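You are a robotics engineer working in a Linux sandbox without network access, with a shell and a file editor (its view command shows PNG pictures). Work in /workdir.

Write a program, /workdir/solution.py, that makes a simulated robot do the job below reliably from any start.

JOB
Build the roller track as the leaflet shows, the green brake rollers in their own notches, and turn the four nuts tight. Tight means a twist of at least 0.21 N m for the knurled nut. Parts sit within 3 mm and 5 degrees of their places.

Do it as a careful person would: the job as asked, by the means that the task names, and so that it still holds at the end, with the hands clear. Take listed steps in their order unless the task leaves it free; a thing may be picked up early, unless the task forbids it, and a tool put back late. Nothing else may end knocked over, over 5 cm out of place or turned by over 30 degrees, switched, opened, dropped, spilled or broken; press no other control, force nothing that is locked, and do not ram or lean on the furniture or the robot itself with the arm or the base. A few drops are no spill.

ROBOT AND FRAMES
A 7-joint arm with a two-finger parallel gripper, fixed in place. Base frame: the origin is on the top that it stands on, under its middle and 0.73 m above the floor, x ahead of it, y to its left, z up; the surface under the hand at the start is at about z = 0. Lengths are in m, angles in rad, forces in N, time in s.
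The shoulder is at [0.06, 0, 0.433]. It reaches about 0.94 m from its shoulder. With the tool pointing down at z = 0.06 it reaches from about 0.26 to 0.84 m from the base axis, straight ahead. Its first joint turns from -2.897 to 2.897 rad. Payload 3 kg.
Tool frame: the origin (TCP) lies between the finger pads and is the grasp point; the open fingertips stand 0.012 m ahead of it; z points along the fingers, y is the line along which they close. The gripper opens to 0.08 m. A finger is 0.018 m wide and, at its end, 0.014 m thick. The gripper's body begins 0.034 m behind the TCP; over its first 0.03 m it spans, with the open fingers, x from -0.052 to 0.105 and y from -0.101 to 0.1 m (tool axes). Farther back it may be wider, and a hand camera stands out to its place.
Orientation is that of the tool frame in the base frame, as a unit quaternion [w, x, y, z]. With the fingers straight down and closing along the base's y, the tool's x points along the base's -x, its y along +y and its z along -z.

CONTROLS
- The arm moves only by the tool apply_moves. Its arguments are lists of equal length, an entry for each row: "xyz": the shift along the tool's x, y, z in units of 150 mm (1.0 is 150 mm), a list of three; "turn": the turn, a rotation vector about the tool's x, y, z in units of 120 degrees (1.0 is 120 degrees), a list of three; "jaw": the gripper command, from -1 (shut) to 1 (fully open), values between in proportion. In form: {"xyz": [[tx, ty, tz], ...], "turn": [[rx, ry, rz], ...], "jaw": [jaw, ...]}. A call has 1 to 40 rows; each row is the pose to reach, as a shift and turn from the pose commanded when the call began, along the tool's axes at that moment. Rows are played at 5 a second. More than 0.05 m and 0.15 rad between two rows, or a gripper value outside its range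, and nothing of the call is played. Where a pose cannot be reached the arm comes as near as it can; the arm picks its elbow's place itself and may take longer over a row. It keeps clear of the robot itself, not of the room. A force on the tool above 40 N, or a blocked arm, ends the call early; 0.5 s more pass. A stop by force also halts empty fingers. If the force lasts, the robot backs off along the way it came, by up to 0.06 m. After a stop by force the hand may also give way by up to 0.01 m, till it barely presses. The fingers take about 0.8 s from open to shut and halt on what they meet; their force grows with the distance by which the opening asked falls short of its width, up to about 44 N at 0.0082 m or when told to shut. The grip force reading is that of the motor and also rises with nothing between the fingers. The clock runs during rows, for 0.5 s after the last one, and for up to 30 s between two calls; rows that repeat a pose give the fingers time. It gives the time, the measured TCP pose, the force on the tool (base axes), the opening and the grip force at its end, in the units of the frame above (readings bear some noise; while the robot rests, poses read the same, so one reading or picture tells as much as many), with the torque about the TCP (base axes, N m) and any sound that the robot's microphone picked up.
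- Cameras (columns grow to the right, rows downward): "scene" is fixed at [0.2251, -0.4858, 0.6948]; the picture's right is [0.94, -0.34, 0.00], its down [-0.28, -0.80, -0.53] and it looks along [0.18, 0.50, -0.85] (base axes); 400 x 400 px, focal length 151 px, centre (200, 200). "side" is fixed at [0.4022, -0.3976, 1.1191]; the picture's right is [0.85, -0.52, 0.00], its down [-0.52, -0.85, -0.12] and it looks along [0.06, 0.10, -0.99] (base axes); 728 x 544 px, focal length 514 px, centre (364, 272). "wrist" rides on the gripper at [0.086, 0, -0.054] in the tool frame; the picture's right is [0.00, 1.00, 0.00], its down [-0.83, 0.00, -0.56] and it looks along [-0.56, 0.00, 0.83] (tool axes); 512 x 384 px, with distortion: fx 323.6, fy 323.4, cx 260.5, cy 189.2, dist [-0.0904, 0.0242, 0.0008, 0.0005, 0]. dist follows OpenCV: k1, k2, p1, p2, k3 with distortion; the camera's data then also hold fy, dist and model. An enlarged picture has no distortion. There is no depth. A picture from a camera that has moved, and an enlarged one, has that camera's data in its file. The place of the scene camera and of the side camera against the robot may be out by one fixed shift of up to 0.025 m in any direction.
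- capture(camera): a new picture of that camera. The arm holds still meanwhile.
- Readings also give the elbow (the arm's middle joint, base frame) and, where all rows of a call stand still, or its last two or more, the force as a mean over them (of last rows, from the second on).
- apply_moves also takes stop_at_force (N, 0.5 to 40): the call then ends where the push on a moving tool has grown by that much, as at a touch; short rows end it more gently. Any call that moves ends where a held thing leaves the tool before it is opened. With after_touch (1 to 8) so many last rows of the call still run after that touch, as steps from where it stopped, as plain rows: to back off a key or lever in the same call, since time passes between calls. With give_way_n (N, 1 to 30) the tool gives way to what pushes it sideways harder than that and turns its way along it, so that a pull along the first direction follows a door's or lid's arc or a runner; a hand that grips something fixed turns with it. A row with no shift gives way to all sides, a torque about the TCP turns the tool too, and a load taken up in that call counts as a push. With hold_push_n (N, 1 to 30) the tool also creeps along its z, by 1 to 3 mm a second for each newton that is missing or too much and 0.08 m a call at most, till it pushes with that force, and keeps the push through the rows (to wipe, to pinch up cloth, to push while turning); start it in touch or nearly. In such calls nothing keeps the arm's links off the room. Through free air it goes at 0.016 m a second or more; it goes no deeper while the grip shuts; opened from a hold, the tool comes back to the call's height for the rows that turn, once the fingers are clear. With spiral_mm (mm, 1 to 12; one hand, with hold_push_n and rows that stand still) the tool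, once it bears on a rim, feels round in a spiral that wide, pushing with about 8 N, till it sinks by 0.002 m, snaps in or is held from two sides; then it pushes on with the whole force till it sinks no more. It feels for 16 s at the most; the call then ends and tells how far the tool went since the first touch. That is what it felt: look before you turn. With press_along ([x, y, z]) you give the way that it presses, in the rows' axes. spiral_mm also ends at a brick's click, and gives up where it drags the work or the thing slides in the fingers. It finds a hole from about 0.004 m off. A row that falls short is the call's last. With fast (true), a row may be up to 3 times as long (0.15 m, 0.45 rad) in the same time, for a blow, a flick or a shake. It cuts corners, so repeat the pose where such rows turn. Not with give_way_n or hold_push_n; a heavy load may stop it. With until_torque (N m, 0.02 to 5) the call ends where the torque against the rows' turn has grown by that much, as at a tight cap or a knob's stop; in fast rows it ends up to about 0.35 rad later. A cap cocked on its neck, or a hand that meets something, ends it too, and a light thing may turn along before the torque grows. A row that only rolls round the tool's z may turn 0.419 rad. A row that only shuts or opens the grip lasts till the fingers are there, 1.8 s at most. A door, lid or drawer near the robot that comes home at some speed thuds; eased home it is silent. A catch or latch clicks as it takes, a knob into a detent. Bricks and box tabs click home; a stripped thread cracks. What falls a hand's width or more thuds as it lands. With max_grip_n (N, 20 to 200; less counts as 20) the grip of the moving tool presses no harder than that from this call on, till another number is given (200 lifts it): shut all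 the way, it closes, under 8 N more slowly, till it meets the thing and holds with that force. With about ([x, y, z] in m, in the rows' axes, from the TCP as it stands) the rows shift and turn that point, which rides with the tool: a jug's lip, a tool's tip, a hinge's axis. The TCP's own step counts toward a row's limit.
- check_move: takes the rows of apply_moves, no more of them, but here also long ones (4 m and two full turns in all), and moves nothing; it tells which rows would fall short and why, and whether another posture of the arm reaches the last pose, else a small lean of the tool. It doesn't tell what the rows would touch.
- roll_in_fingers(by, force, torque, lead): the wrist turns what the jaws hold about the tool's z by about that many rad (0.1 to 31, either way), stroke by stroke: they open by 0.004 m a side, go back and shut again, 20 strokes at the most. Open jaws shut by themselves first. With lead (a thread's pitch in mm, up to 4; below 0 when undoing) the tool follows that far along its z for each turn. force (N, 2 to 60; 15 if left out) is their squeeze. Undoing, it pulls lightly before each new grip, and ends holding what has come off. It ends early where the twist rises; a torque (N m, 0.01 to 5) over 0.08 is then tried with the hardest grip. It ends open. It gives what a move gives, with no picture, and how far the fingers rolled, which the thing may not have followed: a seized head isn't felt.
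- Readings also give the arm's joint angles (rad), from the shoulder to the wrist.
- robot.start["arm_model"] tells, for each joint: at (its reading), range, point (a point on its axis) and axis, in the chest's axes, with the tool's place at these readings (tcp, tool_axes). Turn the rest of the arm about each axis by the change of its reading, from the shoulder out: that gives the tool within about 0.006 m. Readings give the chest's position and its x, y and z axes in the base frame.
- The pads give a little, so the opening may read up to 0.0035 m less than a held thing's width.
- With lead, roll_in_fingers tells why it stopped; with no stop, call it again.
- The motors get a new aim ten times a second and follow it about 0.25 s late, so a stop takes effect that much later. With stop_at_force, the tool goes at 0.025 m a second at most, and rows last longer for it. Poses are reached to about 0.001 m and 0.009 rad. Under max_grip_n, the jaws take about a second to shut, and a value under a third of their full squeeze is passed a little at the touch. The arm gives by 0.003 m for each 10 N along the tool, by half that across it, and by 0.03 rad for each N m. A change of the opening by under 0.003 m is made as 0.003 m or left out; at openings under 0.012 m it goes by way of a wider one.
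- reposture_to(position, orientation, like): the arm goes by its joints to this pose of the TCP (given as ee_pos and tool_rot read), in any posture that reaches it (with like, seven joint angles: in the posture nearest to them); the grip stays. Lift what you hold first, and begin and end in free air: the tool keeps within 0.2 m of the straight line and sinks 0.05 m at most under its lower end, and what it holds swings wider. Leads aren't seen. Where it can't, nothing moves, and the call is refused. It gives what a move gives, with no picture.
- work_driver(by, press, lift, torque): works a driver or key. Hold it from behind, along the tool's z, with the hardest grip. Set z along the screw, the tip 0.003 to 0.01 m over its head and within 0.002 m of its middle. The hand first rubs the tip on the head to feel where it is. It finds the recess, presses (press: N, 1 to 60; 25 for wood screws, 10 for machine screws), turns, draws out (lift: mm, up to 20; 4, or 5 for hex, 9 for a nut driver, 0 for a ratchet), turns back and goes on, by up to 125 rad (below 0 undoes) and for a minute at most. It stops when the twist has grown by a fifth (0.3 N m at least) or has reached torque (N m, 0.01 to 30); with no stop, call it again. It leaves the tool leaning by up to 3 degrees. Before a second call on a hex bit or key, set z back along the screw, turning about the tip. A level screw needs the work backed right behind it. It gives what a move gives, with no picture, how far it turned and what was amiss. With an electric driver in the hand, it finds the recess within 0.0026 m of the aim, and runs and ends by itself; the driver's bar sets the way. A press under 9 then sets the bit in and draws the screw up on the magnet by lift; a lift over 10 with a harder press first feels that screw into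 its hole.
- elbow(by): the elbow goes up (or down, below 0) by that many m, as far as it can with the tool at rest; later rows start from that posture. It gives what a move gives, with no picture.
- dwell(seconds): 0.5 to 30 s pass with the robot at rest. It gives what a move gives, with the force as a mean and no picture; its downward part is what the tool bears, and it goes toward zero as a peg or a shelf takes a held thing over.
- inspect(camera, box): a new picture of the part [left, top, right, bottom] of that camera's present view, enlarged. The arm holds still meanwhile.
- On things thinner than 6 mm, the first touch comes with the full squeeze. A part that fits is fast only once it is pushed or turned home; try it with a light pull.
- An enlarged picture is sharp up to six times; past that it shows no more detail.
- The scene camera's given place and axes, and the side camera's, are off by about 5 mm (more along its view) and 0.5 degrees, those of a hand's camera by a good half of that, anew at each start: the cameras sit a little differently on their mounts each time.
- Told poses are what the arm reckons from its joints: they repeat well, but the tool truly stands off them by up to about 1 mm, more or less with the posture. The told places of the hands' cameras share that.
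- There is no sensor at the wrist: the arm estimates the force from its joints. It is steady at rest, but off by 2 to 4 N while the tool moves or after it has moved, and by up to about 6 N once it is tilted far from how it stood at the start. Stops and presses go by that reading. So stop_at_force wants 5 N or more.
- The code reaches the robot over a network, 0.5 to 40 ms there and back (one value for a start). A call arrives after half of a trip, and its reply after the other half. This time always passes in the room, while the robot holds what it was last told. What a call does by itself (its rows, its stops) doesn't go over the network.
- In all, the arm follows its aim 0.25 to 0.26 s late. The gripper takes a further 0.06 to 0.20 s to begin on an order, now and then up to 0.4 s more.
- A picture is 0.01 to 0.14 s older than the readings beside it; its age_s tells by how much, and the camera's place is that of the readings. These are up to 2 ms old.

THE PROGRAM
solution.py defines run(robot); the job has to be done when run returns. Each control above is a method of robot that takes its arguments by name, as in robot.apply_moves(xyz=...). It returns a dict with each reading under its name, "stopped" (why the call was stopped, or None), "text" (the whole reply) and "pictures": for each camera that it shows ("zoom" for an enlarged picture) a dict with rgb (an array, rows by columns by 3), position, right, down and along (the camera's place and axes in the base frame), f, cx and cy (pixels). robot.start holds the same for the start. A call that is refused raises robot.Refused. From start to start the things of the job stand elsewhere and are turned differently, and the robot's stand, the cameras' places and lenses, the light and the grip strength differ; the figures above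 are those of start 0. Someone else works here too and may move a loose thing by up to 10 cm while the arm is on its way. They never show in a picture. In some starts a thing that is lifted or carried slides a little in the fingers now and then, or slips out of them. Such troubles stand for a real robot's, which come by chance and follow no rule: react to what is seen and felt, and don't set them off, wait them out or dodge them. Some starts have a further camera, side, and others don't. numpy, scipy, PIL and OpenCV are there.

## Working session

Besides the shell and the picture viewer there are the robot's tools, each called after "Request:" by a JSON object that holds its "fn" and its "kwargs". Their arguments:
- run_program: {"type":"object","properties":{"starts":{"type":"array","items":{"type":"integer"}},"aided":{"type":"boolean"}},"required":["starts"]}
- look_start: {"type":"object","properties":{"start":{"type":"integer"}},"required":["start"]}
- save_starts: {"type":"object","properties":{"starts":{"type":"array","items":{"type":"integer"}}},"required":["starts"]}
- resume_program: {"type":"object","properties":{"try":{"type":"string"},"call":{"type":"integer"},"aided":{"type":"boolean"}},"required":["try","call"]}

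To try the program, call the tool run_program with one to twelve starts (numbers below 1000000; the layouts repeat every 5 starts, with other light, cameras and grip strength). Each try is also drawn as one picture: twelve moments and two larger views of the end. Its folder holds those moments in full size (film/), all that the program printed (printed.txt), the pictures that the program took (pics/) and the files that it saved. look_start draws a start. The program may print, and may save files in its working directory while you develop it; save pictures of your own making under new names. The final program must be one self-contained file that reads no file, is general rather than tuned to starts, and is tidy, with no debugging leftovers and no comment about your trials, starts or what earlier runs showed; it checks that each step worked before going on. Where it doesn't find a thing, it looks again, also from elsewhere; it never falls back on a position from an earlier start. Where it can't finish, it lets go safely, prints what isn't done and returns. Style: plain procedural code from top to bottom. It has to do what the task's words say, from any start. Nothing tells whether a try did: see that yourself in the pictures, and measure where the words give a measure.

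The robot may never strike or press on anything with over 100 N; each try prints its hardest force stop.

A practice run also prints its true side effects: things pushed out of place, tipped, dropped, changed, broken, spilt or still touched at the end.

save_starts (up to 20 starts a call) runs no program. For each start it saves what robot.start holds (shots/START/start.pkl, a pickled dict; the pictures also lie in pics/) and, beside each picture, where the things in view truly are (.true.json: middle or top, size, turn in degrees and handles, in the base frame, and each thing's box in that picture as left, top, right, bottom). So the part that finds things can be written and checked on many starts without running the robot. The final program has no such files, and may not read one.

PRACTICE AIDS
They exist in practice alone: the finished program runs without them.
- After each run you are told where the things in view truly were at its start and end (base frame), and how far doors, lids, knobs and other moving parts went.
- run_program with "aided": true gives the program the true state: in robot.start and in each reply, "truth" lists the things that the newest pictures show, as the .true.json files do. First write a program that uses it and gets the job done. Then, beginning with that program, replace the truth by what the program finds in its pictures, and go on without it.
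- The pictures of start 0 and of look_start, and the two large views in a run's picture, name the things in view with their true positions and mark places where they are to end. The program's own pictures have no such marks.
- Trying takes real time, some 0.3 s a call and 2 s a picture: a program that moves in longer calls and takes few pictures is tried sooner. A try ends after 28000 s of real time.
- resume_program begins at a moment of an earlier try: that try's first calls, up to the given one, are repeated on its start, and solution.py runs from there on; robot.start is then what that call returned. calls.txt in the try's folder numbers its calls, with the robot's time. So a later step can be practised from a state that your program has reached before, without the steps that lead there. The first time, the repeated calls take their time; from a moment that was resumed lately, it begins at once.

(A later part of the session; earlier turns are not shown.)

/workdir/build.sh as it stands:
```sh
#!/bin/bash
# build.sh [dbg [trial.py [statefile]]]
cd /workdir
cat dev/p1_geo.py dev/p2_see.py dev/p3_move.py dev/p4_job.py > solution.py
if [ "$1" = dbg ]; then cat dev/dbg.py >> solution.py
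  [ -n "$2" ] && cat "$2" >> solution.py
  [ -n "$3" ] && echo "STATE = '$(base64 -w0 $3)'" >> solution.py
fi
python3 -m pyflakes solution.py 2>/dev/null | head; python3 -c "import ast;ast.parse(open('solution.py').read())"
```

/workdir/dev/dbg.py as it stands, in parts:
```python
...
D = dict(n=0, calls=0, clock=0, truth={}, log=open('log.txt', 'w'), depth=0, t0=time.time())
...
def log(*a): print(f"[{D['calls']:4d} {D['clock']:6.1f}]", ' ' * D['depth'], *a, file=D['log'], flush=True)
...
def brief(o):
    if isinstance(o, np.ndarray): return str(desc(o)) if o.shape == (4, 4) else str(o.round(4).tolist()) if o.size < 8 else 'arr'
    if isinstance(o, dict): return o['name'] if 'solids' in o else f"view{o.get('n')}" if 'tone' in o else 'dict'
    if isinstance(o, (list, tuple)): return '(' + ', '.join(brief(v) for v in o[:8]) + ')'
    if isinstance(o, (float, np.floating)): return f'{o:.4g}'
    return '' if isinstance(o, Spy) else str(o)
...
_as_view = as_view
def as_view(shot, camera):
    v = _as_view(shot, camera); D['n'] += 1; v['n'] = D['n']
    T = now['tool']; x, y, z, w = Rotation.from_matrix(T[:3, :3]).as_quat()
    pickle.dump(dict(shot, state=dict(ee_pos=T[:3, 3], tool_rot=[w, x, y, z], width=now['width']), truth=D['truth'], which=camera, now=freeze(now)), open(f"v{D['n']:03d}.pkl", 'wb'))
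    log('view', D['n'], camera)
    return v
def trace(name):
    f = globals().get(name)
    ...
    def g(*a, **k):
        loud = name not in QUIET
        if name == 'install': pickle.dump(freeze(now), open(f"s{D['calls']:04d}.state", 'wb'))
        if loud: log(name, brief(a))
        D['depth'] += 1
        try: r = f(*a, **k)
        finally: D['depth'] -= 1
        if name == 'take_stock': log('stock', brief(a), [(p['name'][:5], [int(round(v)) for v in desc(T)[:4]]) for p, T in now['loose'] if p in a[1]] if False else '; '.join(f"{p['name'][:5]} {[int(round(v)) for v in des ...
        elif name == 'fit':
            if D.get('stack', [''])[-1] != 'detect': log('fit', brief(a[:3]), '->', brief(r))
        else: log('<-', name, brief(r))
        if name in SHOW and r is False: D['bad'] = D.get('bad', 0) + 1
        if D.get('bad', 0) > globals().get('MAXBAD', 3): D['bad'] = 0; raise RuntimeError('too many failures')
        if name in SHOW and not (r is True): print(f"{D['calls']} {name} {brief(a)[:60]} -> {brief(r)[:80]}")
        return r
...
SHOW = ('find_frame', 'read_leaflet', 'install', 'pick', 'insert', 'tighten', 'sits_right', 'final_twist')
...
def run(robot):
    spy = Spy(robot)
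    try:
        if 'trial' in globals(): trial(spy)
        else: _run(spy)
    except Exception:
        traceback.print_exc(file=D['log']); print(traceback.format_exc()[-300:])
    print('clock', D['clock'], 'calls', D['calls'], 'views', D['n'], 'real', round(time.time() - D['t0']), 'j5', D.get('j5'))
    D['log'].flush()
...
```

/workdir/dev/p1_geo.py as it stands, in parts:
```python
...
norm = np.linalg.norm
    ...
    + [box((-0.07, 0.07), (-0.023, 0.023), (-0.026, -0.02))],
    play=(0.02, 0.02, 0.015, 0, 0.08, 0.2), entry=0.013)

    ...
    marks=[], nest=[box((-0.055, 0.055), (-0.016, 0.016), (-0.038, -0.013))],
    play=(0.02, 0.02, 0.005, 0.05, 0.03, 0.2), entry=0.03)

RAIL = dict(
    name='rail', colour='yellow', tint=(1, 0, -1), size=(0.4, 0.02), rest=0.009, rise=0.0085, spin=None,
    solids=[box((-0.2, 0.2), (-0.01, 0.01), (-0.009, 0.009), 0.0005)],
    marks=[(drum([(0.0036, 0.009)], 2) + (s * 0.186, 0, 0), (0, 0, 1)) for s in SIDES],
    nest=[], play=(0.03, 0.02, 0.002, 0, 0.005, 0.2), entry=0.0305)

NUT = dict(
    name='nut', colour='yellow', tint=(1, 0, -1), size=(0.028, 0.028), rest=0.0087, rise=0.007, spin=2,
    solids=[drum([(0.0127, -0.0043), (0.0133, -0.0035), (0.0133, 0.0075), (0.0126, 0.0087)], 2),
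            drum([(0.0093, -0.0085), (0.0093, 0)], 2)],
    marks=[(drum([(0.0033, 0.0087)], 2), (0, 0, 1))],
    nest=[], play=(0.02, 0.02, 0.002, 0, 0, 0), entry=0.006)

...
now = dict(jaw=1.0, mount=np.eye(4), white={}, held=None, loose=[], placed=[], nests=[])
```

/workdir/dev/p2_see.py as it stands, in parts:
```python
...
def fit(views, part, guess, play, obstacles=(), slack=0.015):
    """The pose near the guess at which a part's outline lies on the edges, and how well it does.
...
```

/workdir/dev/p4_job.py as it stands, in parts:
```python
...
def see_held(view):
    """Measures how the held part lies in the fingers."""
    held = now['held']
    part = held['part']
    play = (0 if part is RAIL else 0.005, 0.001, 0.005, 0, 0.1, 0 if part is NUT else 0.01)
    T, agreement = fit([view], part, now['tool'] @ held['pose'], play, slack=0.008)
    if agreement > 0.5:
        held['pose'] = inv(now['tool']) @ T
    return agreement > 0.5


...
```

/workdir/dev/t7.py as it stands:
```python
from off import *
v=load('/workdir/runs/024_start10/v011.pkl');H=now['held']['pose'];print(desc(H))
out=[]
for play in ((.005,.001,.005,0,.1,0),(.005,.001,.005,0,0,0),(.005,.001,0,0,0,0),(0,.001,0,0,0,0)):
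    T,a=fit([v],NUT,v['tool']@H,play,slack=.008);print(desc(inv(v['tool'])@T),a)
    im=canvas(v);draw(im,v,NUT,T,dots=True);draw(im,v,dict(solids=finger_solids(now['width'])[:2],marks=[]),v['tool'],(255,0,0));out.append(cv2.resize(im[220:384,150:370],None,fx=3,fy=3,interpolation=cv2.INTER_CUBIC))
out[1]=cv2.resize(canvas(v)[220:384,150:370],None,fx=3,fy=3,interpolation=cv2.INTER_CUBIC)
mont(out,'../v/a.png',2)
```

View /workdir/v/a.png

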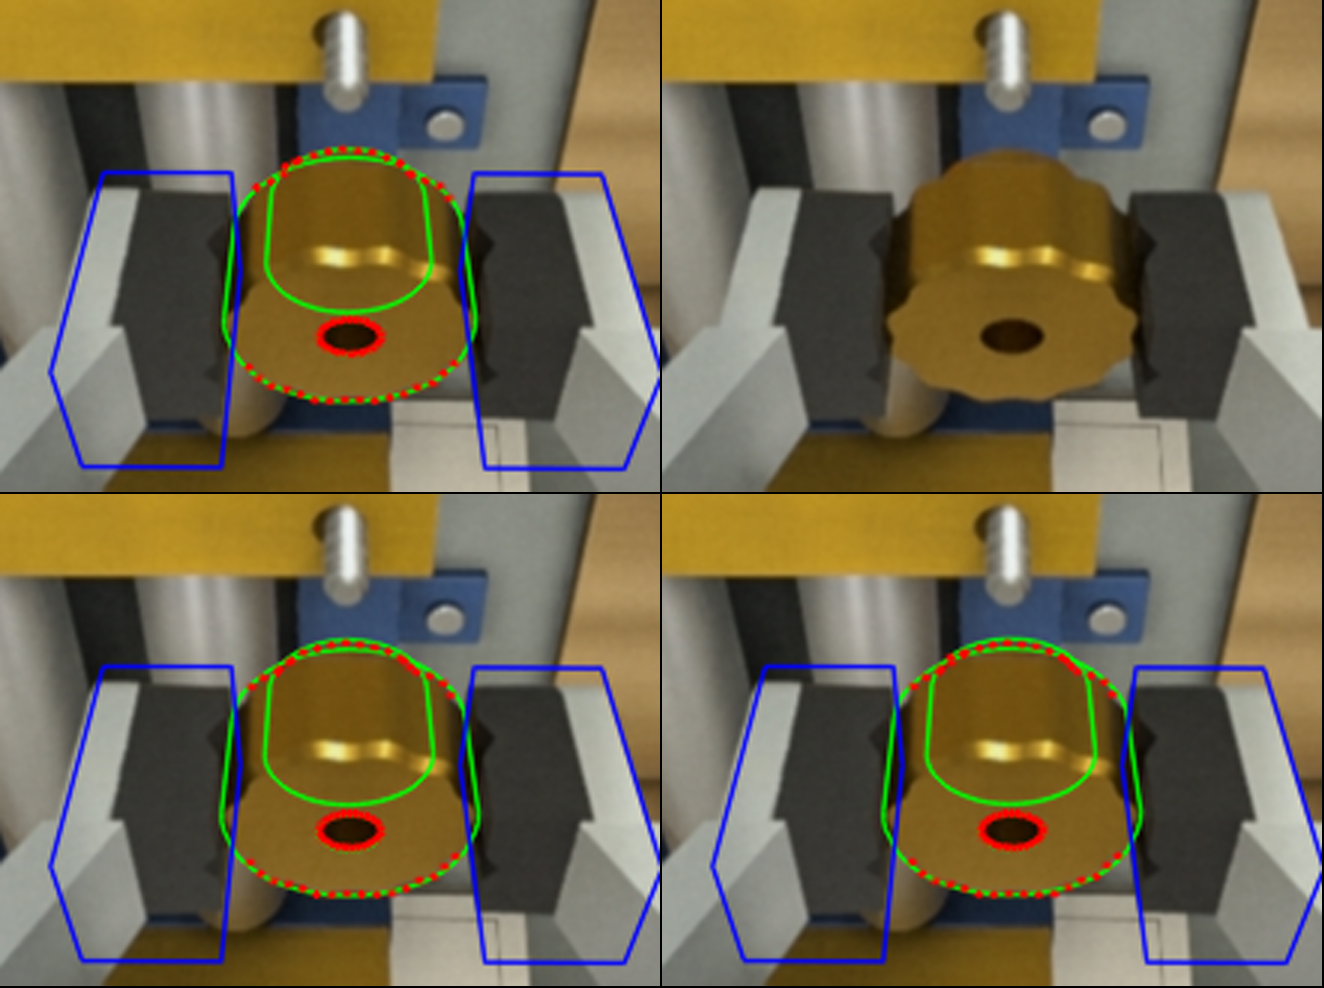

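```bash
cd /workdir; python3 - <<'EOF'
s=open('dev/p1_geo.py').read()
s=s.replace("[(0.0127, -0.0043), (0.0133, -0.0035), (0.0133, 0.0075), (0.0126, 0.0087)]","[(0.0125, -0.0041), (0.0131, -0.0033), (0.0131, 0.0075), (0.0124, 0.0087)]").replace("[(0.0093, -0.0085), (0.0093, 0)]","[(0.0091, -0.0083), (0.0091, 0)]")
open('dev/p1_geo.py','w').write(s)
s=open('dev/p4_job.py').read()
s=s.replace('''    play = (0 if part is RAIL else 0.005, 0.001, 0.005, 0, 0.1, 0 if part is NUT else 0.01)
    T, agreement = fit([view], part, now['tool'] @ held['pose'], play, slack=0.008)
''','''    T, agreement = fit([view], part, now['tool'] @ held['pose'], part['slide'], slack=0.008)
''')
open('dev/p4_job.py','w').write(s)
s=open('dev/p1_geo.py').read()
s=s.replace("play=(0.02, 0.02, 0.015, 0, 0.08, 0.2), entry","play=(0.02, 0.02, 0.015, 0, 0.08, 0.2), slide=(0.005, 0.001, 0.005, 0, 0.1, 0.01), entry")
s=s.replace("play=(0.02, 0.02, 0.005, 0.05, 0.03, 0.2), entry","play=(0.02, 0.02, 0.005, 0.05, 0.03, 0.2), slide=(0.005, 0.001, 0.005, 0, 0.1, 0.01), entry")
s=s.replace("play=(0.03, 0.02, 0.002, 0, 0.005, 0.2), entry","play=(0.03, 0.02, 0.002, 0, 0.005, 0.2), slide=(0, 0.001, 0.005, 0, 0.1, 0.01), entry")
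s=s.replace("play=(0.02, 0.02, 0.002, 0, 0, 0), entry","play=(0.02, 0.02, 0.002, 0, 0, 0), slide=(0.001, 0.001, 0.001, 0, 0.05, 0), entry")
open('dev/p1_geo.py','w').write(s)
s=open('dev/dbg.py').read()
s=s.replace("""        if name in SHOW and not (r is True): print(f"{D['calls']} {name} {brief(a)[:60]} -> {brief(r)[:80]}")""","""        if name == 'final_twist': print(f'twist {brief(r)}', end='; ')
        elif name in SHOW and not (r is True): print(f"{D['calls']} {name} {brief(a)[3:45]} -> {brief(r)[:30]}")""")
s=s.replace("print(traceback.format_exc()[-300:])","print(traceback.format_exc().strip().split('\\n')[-1][:200])")
s=s.replace("""    v = _as_view(shot, camera); D['n'] += 1; v['n'] = D['n']
""","""    v = _as_view(shot, camera); D['n'] += 1; v['n'] = D['n']
    if now['held'] and D['truth']:
        H = now['tool'] @ now['held']['pose']
        t = min(D['truth'], key=lambda t: norm(np.array(t['centre']) - H[:3, 3]))
        log('truth held', t['name'], 'minus belief', ((np.array(t['centre']) - H[:3, 3]) * 1e3).round(1).tolist(), 'yaw', t['yaw'], 'tilt', t.get('tilt'))
""")
open('dev/dbg.py','w').write(s)
EOF
./build.sh dbg; cd dev; python3 t7.py
```

```text
[  0.    0.    7.1 180.    0.2 180. ]
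[  -0.8   -0.3    7.6 -180.     1.4 -180. ] 1.0
[  -0.8   -0.3    7.6 -180.     0.2 -180. ] 1.0
[  -0.    -0.4    7.1 -180.     0.2 -180. ] 1.0
[   0.    -0.3    7.1 -180.     0.2 -180. ] 1.0
```

Request:
{"fn": "run_program", "kwargs": {"starts": [11,12,13,14,15,16,17,18,19,20], "aided": true}}

```text
start 11: the program ran to its end; ended at 266 s after 188 calls; force stops 0; side effects: none; picture: runs/028_start11/film.png
truly, at the start (base frame, m): steel roller middle [0.213, -0.208, 0.026], turned 0.0 degrees; steel roller middle [0.783, -0.208, 0.026], turned 0.0 degrees; steel roller middle [0.121, -0.208, 0.026], turned 0.0 degrees; green brake roller middle [0.829, -0.208, 0.026], turned 0.0 degrees; steel roller middle [0.737, -0.208, 0.026], turned 0.0 degrees; steel roller middle [0.075, -0.208, 0.026], turned 0.0 degrees; green brake roller middle [0.875, -0.208, 0.026], turned 0.0 degrees; steel roller middle [0.167, -0.208, 0.026], turned 0.0 degrees; end stop middle [-0.045, -0.25, 0.038], turned 0.0 degrees; guide rail middle [0.377, -0.415, 0.009], turned 1.0 degrees; guide rail middle [0.644, -0.357, 0.009], turned 5.0 degrees; knurled nut middle [0.155, -0.348, 0.009], turned -115.0 degrees; knurled nut middle [0.067, -0.37, 0.009], turned -63.0 degrees; knurled nut middle [0.021, -0.286, 0.009], turned -83.0 degrees; knurled nut middle [-0.002, -0.151, 0.009], turned -66.0 degrees
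truly, at the end (base frame, m): steel roller middle [0.398, -0.204, 0.036], turned 0.0 degrees; steel roller middle [0.356, -0.205, 0.036], turned 0.0 degrees; steel roller middle [0.525, -0.205, 0.036], turned 0.0 degrees; green brake roller middle [0.441, -0.204, 0.036], turned 0.0 degrees; steel roller middle [0.315, -0.205, 0.036], turned 0.0 degrees; steel roller middle [0.075, -0.208, 0.026], turned 0.0 degrees; green brake roller middle [0.567, -0.204, 0.036], turned 0.0 degrees; steel roller middle [0.482, -0.205, 0.037], turned 0.0 degrees; end stop middle [-0.045, -0.25, 0.038], turned 0.0 degrees; guide rail middle [0.377, -0.415, 0.009], turned 1.0 degrees; guide rail middle [0.644, -0.357, 0.009], turned 5.0 degrees; knurled nut middle [0.155, -0.348, 0.009], turned -115.0 degrees; knurled nut middle [0.067, -0.37, 0.009], turned -63.0 degrees; knurled nut middle [0.021, -0.286, 0.009], turned -83.0 degrees; knurled nut middle [-0.002, -0.151, 0.009], turned -66.0 degrees; track leaflet middle [0.419, 0.027, 0.133], turned -5.0 degrees
14 read_leaflet  -> (1, 4)
173 pick steel roller, [75.3, -208.7, 26.5, 90.2, - -> False
178 pick steel roller, [75.6, -209.1, 26.8, 90.0, - -> False
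183 pick steel roller, [75.4, -208.5, 26.2, 90.2, - -> False
RuntimeError: too many failures
clock 266.3 calls 188 views 47 real 331 j5 (2.419, 182)

start 12: the program ran to its end; ended at 277 s after 197 calls; force stops 0; side effects: none; picture: runs/028_start12/film.png
truly, at the start (base frame, m): steel roller middle [0.213, -0.208, 0.026], turned 0.0 degrees; steel roller middle [0.783, -0.208, 0.026], turned 0.0 degrees; steel roller middle [0.121, -0.208, 0.026], turned 0.0 degrees; green brake roller middle [0.829, -0.208, 0.026], turned 0.0 degrees; steel roller middle [0.737, -0.208, 0.026], turned 0.0 degrees; steel roller middle [0.075, -0.208, 0.026], turned 0.0 degrees; green brake roller middle [0.875, -0.208, 0.026], turned 0.0 degrees; steel roller middle [0.167, -0.208, 0.026], turned 0.0 degrees; end stop middle [-0.045, -0.25, 0.038], turned 0.0 degrees; guide rail middle [0.256, -0.392, 0.009], turned 13.0 degrees; guide rail middle [0.726, -0.342, 0.009], turned -2.0 degrees; knurled nut middle [0.018, -0.32, 0.009], turned -85.0 degrees; knurled nut middle [0.015, -0.374, 0.009], turned -110.0 degrees; knurled nut middle [0.015, -0.255, 0.009], turned -73.0 degrees; knurled nut middle [0.011, -0.156, 0.009], turned -111.0 degrees; track leaflet middle [0.572, 0.057, 0.133], turned -5.0 degrees
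truly, at the end (base frame, m): steel roller middle [0.399, -0.206, 0.036], turned 0.0 degrees; steel roller middle [0.315, -0.204, 0.036], turned 0.0 degrees; steel roller middle [0.525, -0.205, 0.036], turned 0.0 degrees; green brake roller middle [0.441, -0.204, 0.036], turned 0.0 degrees; steel roller middle [0.356, -0.204, 0.037], turned 0.0 degrees; steel roller middle [0.075, -0.208, 0.026], turned 0.0 degrees; green brake roller middle [0.567, -0.207, 0.036], turned 0.0 degrees; steel roller middle [0.483, -0.205, 0.037], turned 0.0 degrees; end stop middle [-0.045, -0.25, 0.038], turned 0.0 degrees; guide rail middle [0.256, -0.392, 0.009], turned 13.0 degrees; guide rail middle [0.726, -0.342, 0.009], turned -2.0 degrees; knurled nut middle [0.018, -0.32, 0.009], turned -85.0 degrees; knurled nut middle [0.015, -0.374, 0.009], turned -110.0 degrees; knurled nut middle [0.015, -0.255, 0.009], turned -73.0 degrees; knurled nut middle [0.011, -0.156, 0.009], turned -111.0 degrees
15 read_leaflet  -> (1, 4)
182 pick steel roller, [75.0, -209.0, 26.4, 90.1, - -> False
187 pick steel roller, [75.3, -209.1, 27.0, 90.1, - -> False
192 pick steel roller, [75.1, -209.2, 26.8, 90.1, - -> False
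RuntimeError: too many failures
clock 277.0 calls 197 views 50 real 366 j5 (1.059, 20)

start 13: the program ran to its end; ended at 2024 s after 711 calls; force stops 5, the hardest at 60 N; side effects: none; picture: runs/028_start13/film.png
truly, at the start (base frame, m): steel roller middle [0.213, -0.208, 0.026], turned 0.0 degrees; steel roller middle [0.783, -0.208, 0.026], turned 0.0 degrees; steel roller middle [0.121, -0.208, 0.026], turned 0.0 degrees; green brake roller middle [0.829, -0.208, 0.026], turned 0.0 degrees; steel roller middle [0.737, -0.208, 0.026], turned 0.0 degrees; steel roller middle [0.075, -0.208, 0.026], turned 0.0 degrees; green brake roller middle [0.875, -0.208, 0.026], turned 0.0 degrees; steel roller middle [0.167, -0.208, 0.026], turned 0.0 degrees; end stop middle [-0.045, -0.25, 0.038], turned 0.0 degrees; guide rail middle [0.254, -0.381, 0.009], turned 9.0 degrees; guide rail middle [0.689, -0.389, 0.009], turned 13.0 degrees; knurled nut middle [0.02, -0.406, 0.009], turned -85.0 degrees; knurled nut middle [-0.005, -0.29, 0.009], turned -92.0 degrees; knurled nut middle [0.023, -0.207, 0.009], turned -111.0 degrees; knurled nut middle [0.009, -0.142, 0.009], turned -52.0 degrees; track leaflet middle [0.399, 0.074, 0.133], turned 8.0 degrees
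truly, at the end (base frame, m): steel roller middle [0.399, -0.205, 0.036], turned 0.0 degrees; steel roller middle [0.315, -0.205, 0.036], turned 0.0 degrees; steel roller middle [0.525, -0.204, 0.036], turned 0.0 degrees; green brake roller middle [0.44, -0.205, 0.036], turned 0.0 degrees; steel roller middle [0.356, -0.206, 0.036], turned 0.0 degrees; steel roller middle [0.609, -0.204, 0.036], turned 0.0 degrees; green brake roller middle [0.567, -0.205, 0.036], turned 0.0 degrees; steel roller middle [0.483, -0.204, 0.037], turned 0.0 degrees; end stop middle [0.639, -0.206, 0.048], turned 0.0 degrees; guide rail middle [0.476, -0.286, 0.054], turned 0.0 degrees; guide rail middle [0.476, -0.123, 0.054], turned 0.0 degrees; knurled nut middle [0.289, -0.286, 0.071], turned -109.0 degrees; knurled nut middle [0.289, -0.124, 0.071], turned -64.0 degrees; knurled nut middle [0.661, -0.286, 0.071], turned -123.0 degrees; knurled nut middle [0.661, -0.124, 0.077], turned 62.0 degrees; track leaflet middle [0.399, 0.074, 0.133], turned 8.0 degrees
15 read_leaflet  -> (1, 4)
191 pick steel roller, [75.4, -209.1, 27.0, 89.9, - -> False
196 pick steel roller, [75.3, -209.1, 27.3, 89.8, - -> False
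201 pick steel roller, [74.5, -206.6, 26.0, 90.0, - -> False
twist 0.03; twist 0.07; twist -0.06; twist 0.19; twist 0.32; twist -0.04; twist -0.18; twist -0.14; twist 0.01; twist 0.08; twist 0.25; twist 0.24; twist 0.07; twist 0.33; twist -0.16; twist -0.06; twist 0.03; twist 0.06; twist -0.01; twist -0.09; twist 0.11; twist -0.04; twist 0.03; twist -0.06; twist 0.02; twist -0.04; twist 0.06; twist 0.01; twist -0.01; twist -0.02; twist 0.15; twist 0.01; twist -0.02; twist 0; twist 0.02; twist 0.03; twist -0.01; twist -0.03; twist 0.52; twist 0.18; twist 0.18; twist None; RuntimeError: too many failures
clock 2023.9 calls 711 views 78 real 2233 j5 (2.443, 500)

start 14: the program ran to its end; ended at 1670 s after 621 calls; force stops 1, the hardest at 43 N; side effects: none; picture: runs/028_start14/film.png
truly, at the start (base frame, m): steel roller middle [0.213, -0.208, 0.026], turned 0.0 degrees; steel roller middle [0.783, -0.208, 0.026], turned 0.0 degrees; steel roller middle [0.121, -0.208, 0.026], turned 0.0 degrees; green brake roller middle [0.829, -0.208, 0.026], turned 0.0 degrees; steel roller middle [0.737, -0.208, 0.026], turned 0.0 degrees; steel roller middle [0.075, -0.208, 0.026], turned 0.0 degrees; green brake roller middle [0.875, -0.208, 0.026], turned 0.0 degrees; steel roller middle [0.167, -0.208, 0.026], turned 0.0 degrees; end stop middle [-0.045, -0.25, 0.038], turned 0.0 degrees; guide rail middle [0.321, -0.403, 0.009], turned 2.0 degrees; guide rail middle [0.726, -0.335, 0.009], turned 4.0 degrees; knurled nut middle [0.011, -0.324, 0.009], turned -121.0 degrees; knurled nut middle [0.101, -0.341, 0.009], turned -99.0 degrees; knurled nut middle [0.024, -0.266, 0.009], turned -79.0 degrees; knurled nut middle [0.008, -0.17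, 0.009], turned -89.0 degrees; track leaflet middle [0.53, 0.041, 0.133], turned -9.0 degrees
truly, at the end (base frame, m): steel roller middle [0.398, -0.204, 0.036], turned 0.0 degrees; steel roller middle [0.314, -0.204, 0.036], turned 0.0 degrees; steel roller middle [0.524, -0.205, 0.036], turned 0.0 degrees; green brake roller middle [0.441, -0.206, 0.036], turned 0.0 degrees; steel roller middle [0.356, -0.205, 0.036], turned 0.0 degrees; steel roller middle [0.609, -0.205, 0.036], turned 0.0 degrees; green brake roller middle [0.566, -0.205, 0.036], turned 0.0 degrees; steel roller middle [0.482, -0.205, 0.036], turned 0.0 degrees; end stop middle [0.639, -0.207, 0.048], turned 0.0 degrees; guide rail middle [0.476, -0.286, 0.054], turned 0.0 degrees; guide rail middle [0.476, -0.124, 0.054], turned 0.0 degrees; knurled nut middle [0.289, -0.124, 0.071], turned -132.0 degrees; knurled nut middle [0.289, -0.286, 0.071], turned -87.0 degrees; knurled nut middle [0.661, -0.286, 0.071], turned -36.0 degrees; knurled nut middle [0.661, -0.124, 0.078], turned -38.0 degrees; track leaflet middle [0.53, 0.041, 0.133], turned -9.0 degrees
15 read_leaflet  -> (1, 4)
188 pick steel roller, [75.0, -209.4, 26.9, 90.1, - -> False
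twist 0.28; twist 0.06; twist 0.4; twist 0.06; twist -0.03; twist 0.01; twist 0.02; twist 0; twist 0.04; twist 0.01; twist 0.01; twist 0.02; twist 0; twist 0.06; twist 0.04; twist 0.07; twist 0.07; twist 0.01; twist -0.13; twist 0.02; twist 0.01; twist 0.06; twist 0.03; twist 0.02; twist 0; twist -0.01; twist 0.19; twist 0.41; twist None; 620 tighten [186.0, 81.0, 77.9, 0.0, 0.0, 0.0]) -> False
620 install nut, [186.0, 81.0, 77.9, 0.0, 0.0, 0.0]) -> False
Not done: nut
clock 1670.5 calls 621 views 76 real 1821 j5 (2.429, 197)

start 15: the program ran to its end; ended at 1579 s after 563 calls; force stops 0; side effects: none; picture: runs/028_start15/film.png
truly, at the start (base frame, m): steel roller middle [0.213, -0.208, 0.026], turned 0.0 degrees; steel roller middle [0.783, -0.208, 0.026], turned 0.0 degrees; steel roller middle [0.121, -0.208, 0.026], turned 0.0 degrees; green brake roller middle [0.829, -0.208, 0.026], turned 0.0 degrees; steel roller middle [0.737, -0.208, 0.026], turned 0.0 degrees; steel roller middle [0.075, -0.208, 0.026], turned 0.0 degrees; green brake roller middle [0.875, -0.208, 0.026], turned 0.0 degrees; steel roller middle [0.167, -0.208, 0.026], turned 0.0 degrees; end stop middle [-0.045, -0.25, 0.038], turned 0.0 degrees; guide rail middle [0.331, -0.405, 0.009], turned 6.0 degrees; guide rail middle [0.638, -0.342, 0.009], turned -1.0 degrees; knurled nut middle [-0.02, -0.379, 0.009], turned -91.0 degrees; knurled nut middle [0.08, -0.353, 0.009], turned -57.0 degrees; knurled nut middle [0.024, -0.289, 0.009], turned -117.0 degrees; knurled nut middle [0.006, -0.226, 0.009], turned -89.0 degrees; track leaflet middle [0.439, 0.022, 0.133], turned -1.0 degrees
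truly, at the end (base frame, m): steel roller middle [0.398, -0.205, 0.036], turned 0.0 degrees; steel roller middle [0.315, -0.206, 0.036], turned 0.0 degrees; steel roller middle [0.525, -0.205, 0.036], turned 0.0 degrees; green brake roller middle [0.44, -0.205, 0.036], turned 0.0 degrees; steel roller middle [0.357, -0.204, 0.036], turned 0.0 degrees; steel roller middle [0.61, -0.204, 0.036], turned 0.0 degrees; green brake roller middle [0.566, -0.206, 0.036], turned 0.0 degrees; steel roller middle [0.483, -0.205, 0.036], turned 0.0 degrees; end stop middle [0.639, -0.206, 0.048], turned 0.0 degrees; guide rail middle [0.475, -0.285, 0.054], turned 0.0 degrees; guide rail middle [0.475, -0.123, 0.054], turned 0.0 degrees; knurled nut middle [0.289, -0.286, 0.071], turned -107.0 degrees; knurled nut middle [0.289, -0.124, 0.071], turned -64.0 degrees; knurled nut middle [0.024, -0.289, 0.009], turned -117.0 degrees; knurled nut middle [0.006, -0.226, 0.009], turned -89.0 degrees; track leaflet middle [0.439, 0.022, 0.133], turned -1.0 degrees
15 read_leaflet  -> (1, 4)
188 pick steel roller, [74.9, -208.5, 26.2, 90.1, 0 -> False
240 insert [0.0, 81.0, 54.0, 0.0, 0.0, 0.0]) -> False
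twist -0.11; twist -0.06; twist 0.05; twist 0; twist -0.11; twist 0.16; twist -0.07; twist 0.08; twist 0.07; twist 0.24; twist 0.25; twist 0.36; twist -0.25; twist -0.08; twist 0.06; twist 0.09; twist -0.03; twist 0.07; twist 0.12; twist -0.08; twist 0.18; twist 0.25; twist 0.09; twist 0.25; twist 0.15; 563 tighten [-186.0, 81.0, 77.9, 0.0, 0.0, 0.0]) -> False
RuntimeError: too many failures
clock 1579.1 calls 563 views 70 real 1700 j5 (2.367, 198)

start 16: the program ran to its end; ended at 1908 s after 635 calls; force stops 0; side effects: none; picture: runs/028_start16/film.png
truly, at the start (base frame, m): steel roller middle [0.213, -0.208, 0.026], turned 0.0 degrees; steel roller middle [0.783, -0.208, 0.026], turned 0.0 degrees; steel roller middle [0.121, -0.208, 0.026], turned 0.0 degrees; green brake roller middle [0.829, -0.208, 0.026], turned 0.0 degrees; steel roller middle [0.737, -0.208, 0.026], turned 0.0 degrees; steel roller middle [0.075, -0.208, 0.026], turned 0.0 degrees; green brake roller middle [0.875, -0.208, 0.026], turned 0.0 degrees; steel roller middle [0.167, -0.208, 0.026], turned 0.0 degrees; end stop middle [-0.045, -0.25, 0.038], turned 0.0 degrees; guide rail middle [0.377, -0.415, 0.009], turned 1.0 degrees; guide rail middle [0.644, -0.357, 0.009], turned 5.0 degrees; knurled nut middle [0.155, -0.348, 0.009], turned -115.0 degrees; knurled nut middle [0.067, -0.37, 0.009], turned -63.0 degrees; knurled nut middle [0.021, -0.286, 0.009], turned -83.0 degrees; knurled nut middle [-0.002, -0.151, 0.009], turned -66.0 degrees
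truly, at the end (base frame, m): steel roller middle [0.398, -0.205, 0.036], turned 0.0 degrees; steel roller middle [0.314, -0.205, 0.036], turned 0.0 degrees; steel roller middle [0.524, -0.205, 0.036], turned 0.0 degrees; green brake roller middle [0.441, -0.205, 0.036], turned 0.0 degrees; steel roller middle [0.357, -0.205, 0.036], turned 0.0 degrees; steel roller middle [0.609, -0.205, 0.036], turned 0.0 degrees; green brake roller middle [0.566, -0.204, 0.036], turned 0.0 degrees; steel roller middle [0.482, -0.206, 0.036], turned 0.0 degrees; end stop middle [0.639, -0.204, 0.048], turned 0.0 degrees; guide rail middle [0.476, -0.286, 0.054], turned 0.0 degrees; guide rail middle [0.475, -0.124, 0.054], turned 0.0 degrees; knurled nut middle [0.289, -0.124, 0.071], turned -119.0 degrees; knurled nut middle [0.289, -0.286, 0.071], turned -77.0 degrees; knurled nut middle [0.661, -0.286, 0.071], turned -55.0 degrees; knurled nut middle [-0.002, -0.151, 0.009], turned -66.0 degrees; red lead middle [1.016, -0.316, 0.003]
14 read_leaflet  -> (1, 4)
45 pick steel roller, [737.3, -210.6, 27.4, 90.0,  -> False
50 pick steel roller, [736.8, -209.8, 26.7, 90.1,  -> False
197 pick steel roller, [75.2, -208.4, 26.7, 89.9, - -> False
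twist 0.44; twist 0.38; twist 0.08; twist 0.04; twist 0.05; twist 0.01; twist 0; twist 0.06; twist 0.01; twist 0.03; twist -0.08; twist 0.03; twist 0.01; twist 0.02; twist 0.13; twist 0; twist 0.02; twist 0.02; twist 0.03; twist -0.01; twist -0.02; twist -0.12; twist 0.04; twist 0; twist 0.07; twist 0.04; twist 0.26; twist -0.14; twist 0.01; twist -0.12; twist -0.01; twist 0.05; twist 0.07; twist -0.07; twist 0.11; twist 0.13; RuntimeError: too many failures
clock 1908.2 calls 635 views 72 real 2104 j5 (2.449, 205)

start 17: the program ran to its end; ended at 1925 s after 670 calls; force stops 0; side effects: none; picture: runs/028_start17/film.png
truly, at the start (base frame, m): steel roller middle [0.213, -0.208, 0.026], turned 0.0 degrees; steel roller middle [0.783, -0.208, 0.026], turned 0.0 degrees; steel roller middle [0.121, -0.208, 0.026], turned 0.0 degrees; green brake roller middle [0.829, -0.208, 0.026], turned 0.0 degrees; steel roller middle [0.737, -0.208, 0.026], turned 0.0 degrees; steel roller middle [0.075, -0.208, 0.026], turned 0.0 degrees; green brake roller middle [0.875, -0.208, 0.026], turned 0.0 degrees; steel roller middle [0.167, -0.208, 0.026], turned 0.0 degrees; end stop middle [-0.045, -0.25, 0.038], turned 0.0 degrees; guide rail middle [0.256, -0.392, 0.009], turned 13.0 degrees; guide rail middle [0.726, -0.342, 0.009], turned -2.0 degrees; knurled nut middle [0.018, -0.32, 0.009], turned -85.0 degrees; knurled nut middle [0.015, -0.374, 0.009], turned -110.0 degrees; knurled nut middle [0.015, -0.255, 0.009], turned -73.0 degrees; knurled nut middle [0.011, -0.156, 0.009], turned -111.0 degrees; track leaflet middle [0.572, 0.057, 0.133], turned -5.0 degrees
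truly, at the end (base frame, m): steel roller middle [0.398, -0.204, 0.036], turned 0.0 degrees; steel roller middle [0.314, -0.204, 0.036], turned 0.0 degrees; steel roller middle [0.482, -0.205, 0.036], turned 0.0 degrees; green brake roller middle [0.44, -0.204, 0.036], turned 0.0 degrees; steel roller middle [0.356, -0.205, 0.036], turned 0.0 degrees; steel roller middle [0.609, -0.203, 0.036], turned 0.0 degrees; green brake roller middle [0.566, -0.206, 0.036], turned 0.0 degrees; steel roller middle [0.524, -0.204, 0.036], turned 0.0 degrees; end stop middle [0.639, -0.204, 0.048], turned 0.0 degrees; guide rail middle [0.474, -0.286, 0.054], turned 0.0 degrees; guide rail middle [0.475, -0.123, 0.054], turned 0.0 degrees; knurled nut middle [0.289, -0.124, 0.071], turned -86.0 degrees; knurled nut middle [0.289, -0.286, 0.071], turned -120.0 degrees; knurled nut middle [0.661, -0.286, 0.071], turned -100.0 degrees; knurled nut middle [0.011, -0.156, 0.009], turned -111.0 degrees; track leaflet middle [0.572, 0.057, 0.133], turned -5.0 degrees
16 read_leaflet  -> (1, 4)
115 insert [8.1, 0.0, 36.0, 90.0, 0.0, 0.0]) -> False
212 insert [133.7, 0.0, 36.0, 90.0, 0.0, 0.0]) -> False
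238 pick end stop, [-44.0, -248.9, 38.0, 89.9, -0.0 -> False
twist 0.21; twist 0.13; twist 0.37; twist 0.34; twist -0.05; twist 0.01; twist -0.06; twist 0.06; twist 0.02; twist 0.02; twist -0.01; twist 0.05; twist 0.03; twist 0.13; twist 0.2; twist 0.09; twist -0.03; twist -0.04; twist -0.04; twist -0.05; twist -0.01; twist -0.07; twist 0.02; twist -0.01; twist 0.02; twist -0.08; twist 0.04; twist 0.14; twist 0; twist -0.04; twist 0.02; twist 0.12; twist -0.09; twist -0.02; twist 0.11; twist -0.02; twist -0.05; twist 0.06; RuntimeError: too many failures
clock 1924.9 calls 670 views 77 real 2146 j5 (2.417, 222)

start 18: the program ran to its end; ended at 1015 s after 442 calls; force stops 0; side effects: none; picture: runs/028_start18/film.png
truly, at the start (base frame, m): steel roller middle [0.213, -0.208, 0.026], turned 0.0 degrees; steel roller middle [0.783, -0.208, 0.026], turned 0.0 degrees; steel roller middle [0.121, -0.208, 0.026], turned 0.0 degrees; green brake roller middle [0.829, -0.208, 0.026], turned 0.0 degrees; steel roller middle [0.737, -0.208, 0.026], turned 0.0 degrees; steel roller middle [0.075, -0.208, 0.026], turned 0.0 degrees; green brake roller middle [0.875, -0.208, 0.026], turned 0.0 degrees; steel roller middle [0.167, -0.208, 0.026], turned 0.0 degrees; end stop middle [-0.045, -0.25, 0.038], turned 0.0 degrees; guide rail middle [0.254, -0.381, 0.009], turned 9.0 degrees; guide rail middle [0.689, -0.389, 0.009], turned 13.0 degrees; knurled nut middle [0.02, -0.406, 0.009], turned -85.0 degrees; knurled nut middle [-0.005, -0.29, 0.009], turned -92.0 degrees; knurled nut middle [0.023, -0.207, 0.009], turned -111.0 degrees; knurled nut middle [0.009, -0.142, 0.009], turned -52.0 degrees
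truly, at the end (base frame, m): steel roller middle [0.399, -0.205, 0.036], turned 0.0 degrees; steel roller middle [0.315, -0.206, 0.036], turned 0.0 degrees; steel roller middle [0.525, -0.205, 0.036], turned 0.0 degrees; green brake roller middle [0.44, -0.204, 0.036], turned 0.0 degrees; steel roller middle [0.356, -0.205, 0.037], turned 0.0 degrees; steel roller middle [0.608, -0.204, 0.036], turned 0.0 degrees; green brake roller middle [0.567, -0.205, 0.036], turned 0.0 degrees; steel roller middle [0.483, -0.205, 0.036], turned 0.0 degrees; end stop middle [0.639, -0.206, 0.048], turned 0.0 degrees; guide rail middle [0.476, -0.287, 0.054], turned 0.0 degrees; guide rail middle [0.476, -0.124, 0.054], turned 0.0 degrees; knurled nut middle [0.289, -0.286, 0.071], turned -102.0 degrees; knurled nut middle [-0.005, -0.29, 0.009], turned -92.0 degrees; knurled nut middle [0.023, -0.207, 0.009], turned -111.0 degrees; knurled nut middle [0.009, -0.142, 0.009], turned -52.0 degrees; track leaflet middle [0.399, 0.074, 0.133], turned 8.0 degrees
33 read_leaflet  -> (1, 4)
299 insert [-186.0, -81.0, 77.9, 0.0, 0.0, 0.0]) -> False
twist -0.29; twist -0.18; twist -0.27; twist -0.13; twist -0.13; twist -0.15; twist -0.16; twist -0.09; twist -0.11; twist -0.06; twist -0.14; twist 0.02; 441 tighten [-186.0, -81.0, 77.9, 0.0, 0.0, 0.0]) -> False
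441 install nut, [-186.0, -81.0, 77.9, 0.0, 0.0, 0.0]) -> False
Not done: nut, nut, nut, nut
clock 1014.6 calls 442 views 81 real 1111 j5 (2.396, 217)

start 19: the program ran to its end; ended at 964 s after 397 calls; force stops 0; side effects: none; picture: runs/028_start19/film.png
truly, at the start (base frame, m): steel roller middle [0.213, -0.208, 0.026], turned 0.0 degrees; steel roller middle [0.783, -0.208, 0.026], turned 0.0 degrees; steel roller middle [0.121, -0.208, 0.026], turned 0.0 degrees; green brake roller middle [0.829, -0.208, 0.026], turned 0.0 degrees; steel roller middle [0.737, -0.208, 0.026], turned 0.0 degrees; steel roller middle [0.075, -0.208, 0.026], turned 0.0 degrees; green brake roller middle [0.875, -0.208, 0.026], turned 0.0 degrees; steel roller middle [0.167, -0.208, 0.026], turned 0.0 degrees; end stop middle [-0.045, -0.25, 0.038], turned 0.0 degrees; guide rail middle [0.321, -0.403, 0.009], turned 2.0 degrees; guide rail middle [0.726, -0.335, 0.009], turned 4.0 degrees; knurled nut middle [0.011, -0.324, 0.009], turned -121.0 degrees; knurled nut middle [0.101, -0.341, 0.009], turned -99.0 degrees; knurled nut middle [0.024, -0.266, 0.009], turned -79.0 degrees; knurled nut middle [0.008, -0.17, 0.009], turned -89.0 degrees; track leaflet middle [0.53, 0.041, 0.133], turned -9.0 degrees
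truly, at the end (base frame, m): steel roller middle [0.399, -0.206, 0.036], turned 0.0 degrees; steel roller middle [0.314, -0.205, 0.037], turned 0.0 degrees; steel roller middle [0.524, -0.205, 0.036], turned 0.0 degrees; green brake roller middle [0.441, -0.205, 0.036], turned 0.0 degrees; steel roller middle [0.357, -0.205, 0.036], turned 0.0 degrees; steel roller middle [0.61, -0.205, 0.036], turned 0.0 degrees; green brake roller middle [0.567, -0.204, 0.036], turned 0.0 degrees; steel roller middle [0.483, -0.205, 0.036], turned 0.0 degrees; end stop middle [0.639, -0.205, 0.048], turned 0.0 degrees; guide rail middle [0.476, -0.287, 0.054], turned 0.0 degrees; guide rail middle [0.476, -0.124, 0.054], turned 0.0 degrees; knurled nut middle [0.011, -0.324, 0.009], turned -121.0 degrees; knurled nut middle [0.289, -0.286, 0.071], turned -100.0 degrees; knurled nut middle [0.024, -0.266, 0.009], turned -79.0 degrees; knurled nut middle [0.008, -0.17, 0.009], turned -89.0 degrees; track leaflet middle [0.53, 0.041, 0.133], turned -9.0 degrees
16 read_leaflet  -> (1, 4)
twist -0.18; twist -0.31; twist -0.08; twist -0.19; twist -0.06; twist -0.09; twist -0.06; twist -0.19; twist -0.04; twist -0.09; twist 0.05; twist 0.07; 396 tighten [-186.0, -81.0, 77.9, 0.0, 0.0, 0.0]) -> False
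396 install nut, [-186.0, -81.0, 77.9, 0.0, 0.0, 0.0]) -> False
Not done: nut, nut, nut, nut
clock 964.1 calls 397 views 60 real 1060 j5 (2.374, 184)

start 20: the program ran to its end; ended at 992 s after 420 calls; force stops 0; side effects: none; picture: runs/028_start20/film.png
truly, at the start (base frame, m): steel roller middle [0.213, -0.208, 0.026], turned 0.0 degrees; steel roller middle [0.783, -0.208, 0.026], turned 0.0 degrees; steel roller middle [0.121, -0.208, 0.026], turned 0.0 degrees; green brake roller middle [0.829, -0.208, 0.026], turned 0.0 degrees; steel roller middle [0.737, -0.208, 0.026], turned 0.0 degrees; steel roller middle [0.075, -0.208, 0.026], turned 0.0 degrees; green brake roller middle [0.875, -0.208, 0.026], turned 0.0 degrees; steel roller middle [0.167, -0.208, 0.026], turned 0.0 degrees; end stop middle [-0.045, -0.25, 0.038], turned 0.0 degrees; guide rail middle [0.331, -0.405, 0.009], turned 6.0 degrees; guide rail middle [0.637, -0.343, 0.009], turned -1.0 degrees; knurled nut middle [-0.02, -0.379, 0.009], turned -91.0 degrees; knurled nut middle [0.08, -0.354, 0.009], turned -57.0 degrees; knurled nut middle [0.024, -0.289, 0.009], turned -117.0 degrees; knurled nut middle [0.006, -0.226, 0.009], turned -89.0 degrees; track leaflet middle [0.439, 0.022, 0.133], turned -1.0 degrees
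truly, at the end (base frame, m): steel roller middle [0.398, -0.205, 0.036], turned 0.0 degrees; steel roller middle [0.357, -0.204, 0.036], turned 0.0 degrees; steel roller middle [0.524, -0.205, 0.037], turned 0.0 degrees; green brake roller middle [0.44, -0.204, 0.036], turned 0.0 degrees; steel roller middle [0.314, -0.205, 0.036], turned 0.0 degrees; steel roller middle [0.609, -0.204, 0.036], turned 0.0 degrees; green brake roller middle [0.567, -0.205, 0.036], turned 0.0 degrees; steel roller middle [0.483, -0.205, 0.036], turned 0.0 degrees; end stop middle [0.639, -0.206, 0.048], turned 0.0 degrees; guide rail middle [0.475, -0.286, 0.054], turned 0.0 degrees; guide rail middle [0.475, -0.124, 0.054], turned 0.0 degrees; knurled nut middle [0.289, -0.286, 0.071], turned -99.0 degrees; knurled nut middle [0.08, -0.354, 0.009], turned -57.0 degrees; knurled nut middle [0.024, -0.289, 0.009], turned -117.0 degrees; knurled nut middle [0.006, -0.226, 0.009], turned -89.0 degrees; track leaflet middle [0.439, 0.022, 0.133], turned -1.0 degrees
15 read_leaflet  -> (1, 4)
twist 0.24; twist -0.16; twist -0.06; twist -0.21; twist -0.09; twist -0.16; twist -0.05; twist -0.02; twist -0.2; twist 0.06; twist 0; twist -0.03; twist -0.06; 419 tighten [-186.0, -81.0, 77.9, 0.0, 0.0, 0.0]) -> False
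419 install nut, [-186.0, -81.0, 77.9, 0.0, 0.0, 0.0]) -> False
Not done: nut, nut, nut, nut
clock 991.6 calls 420 views 67 real 1108 j5 (2.393, 200)
```

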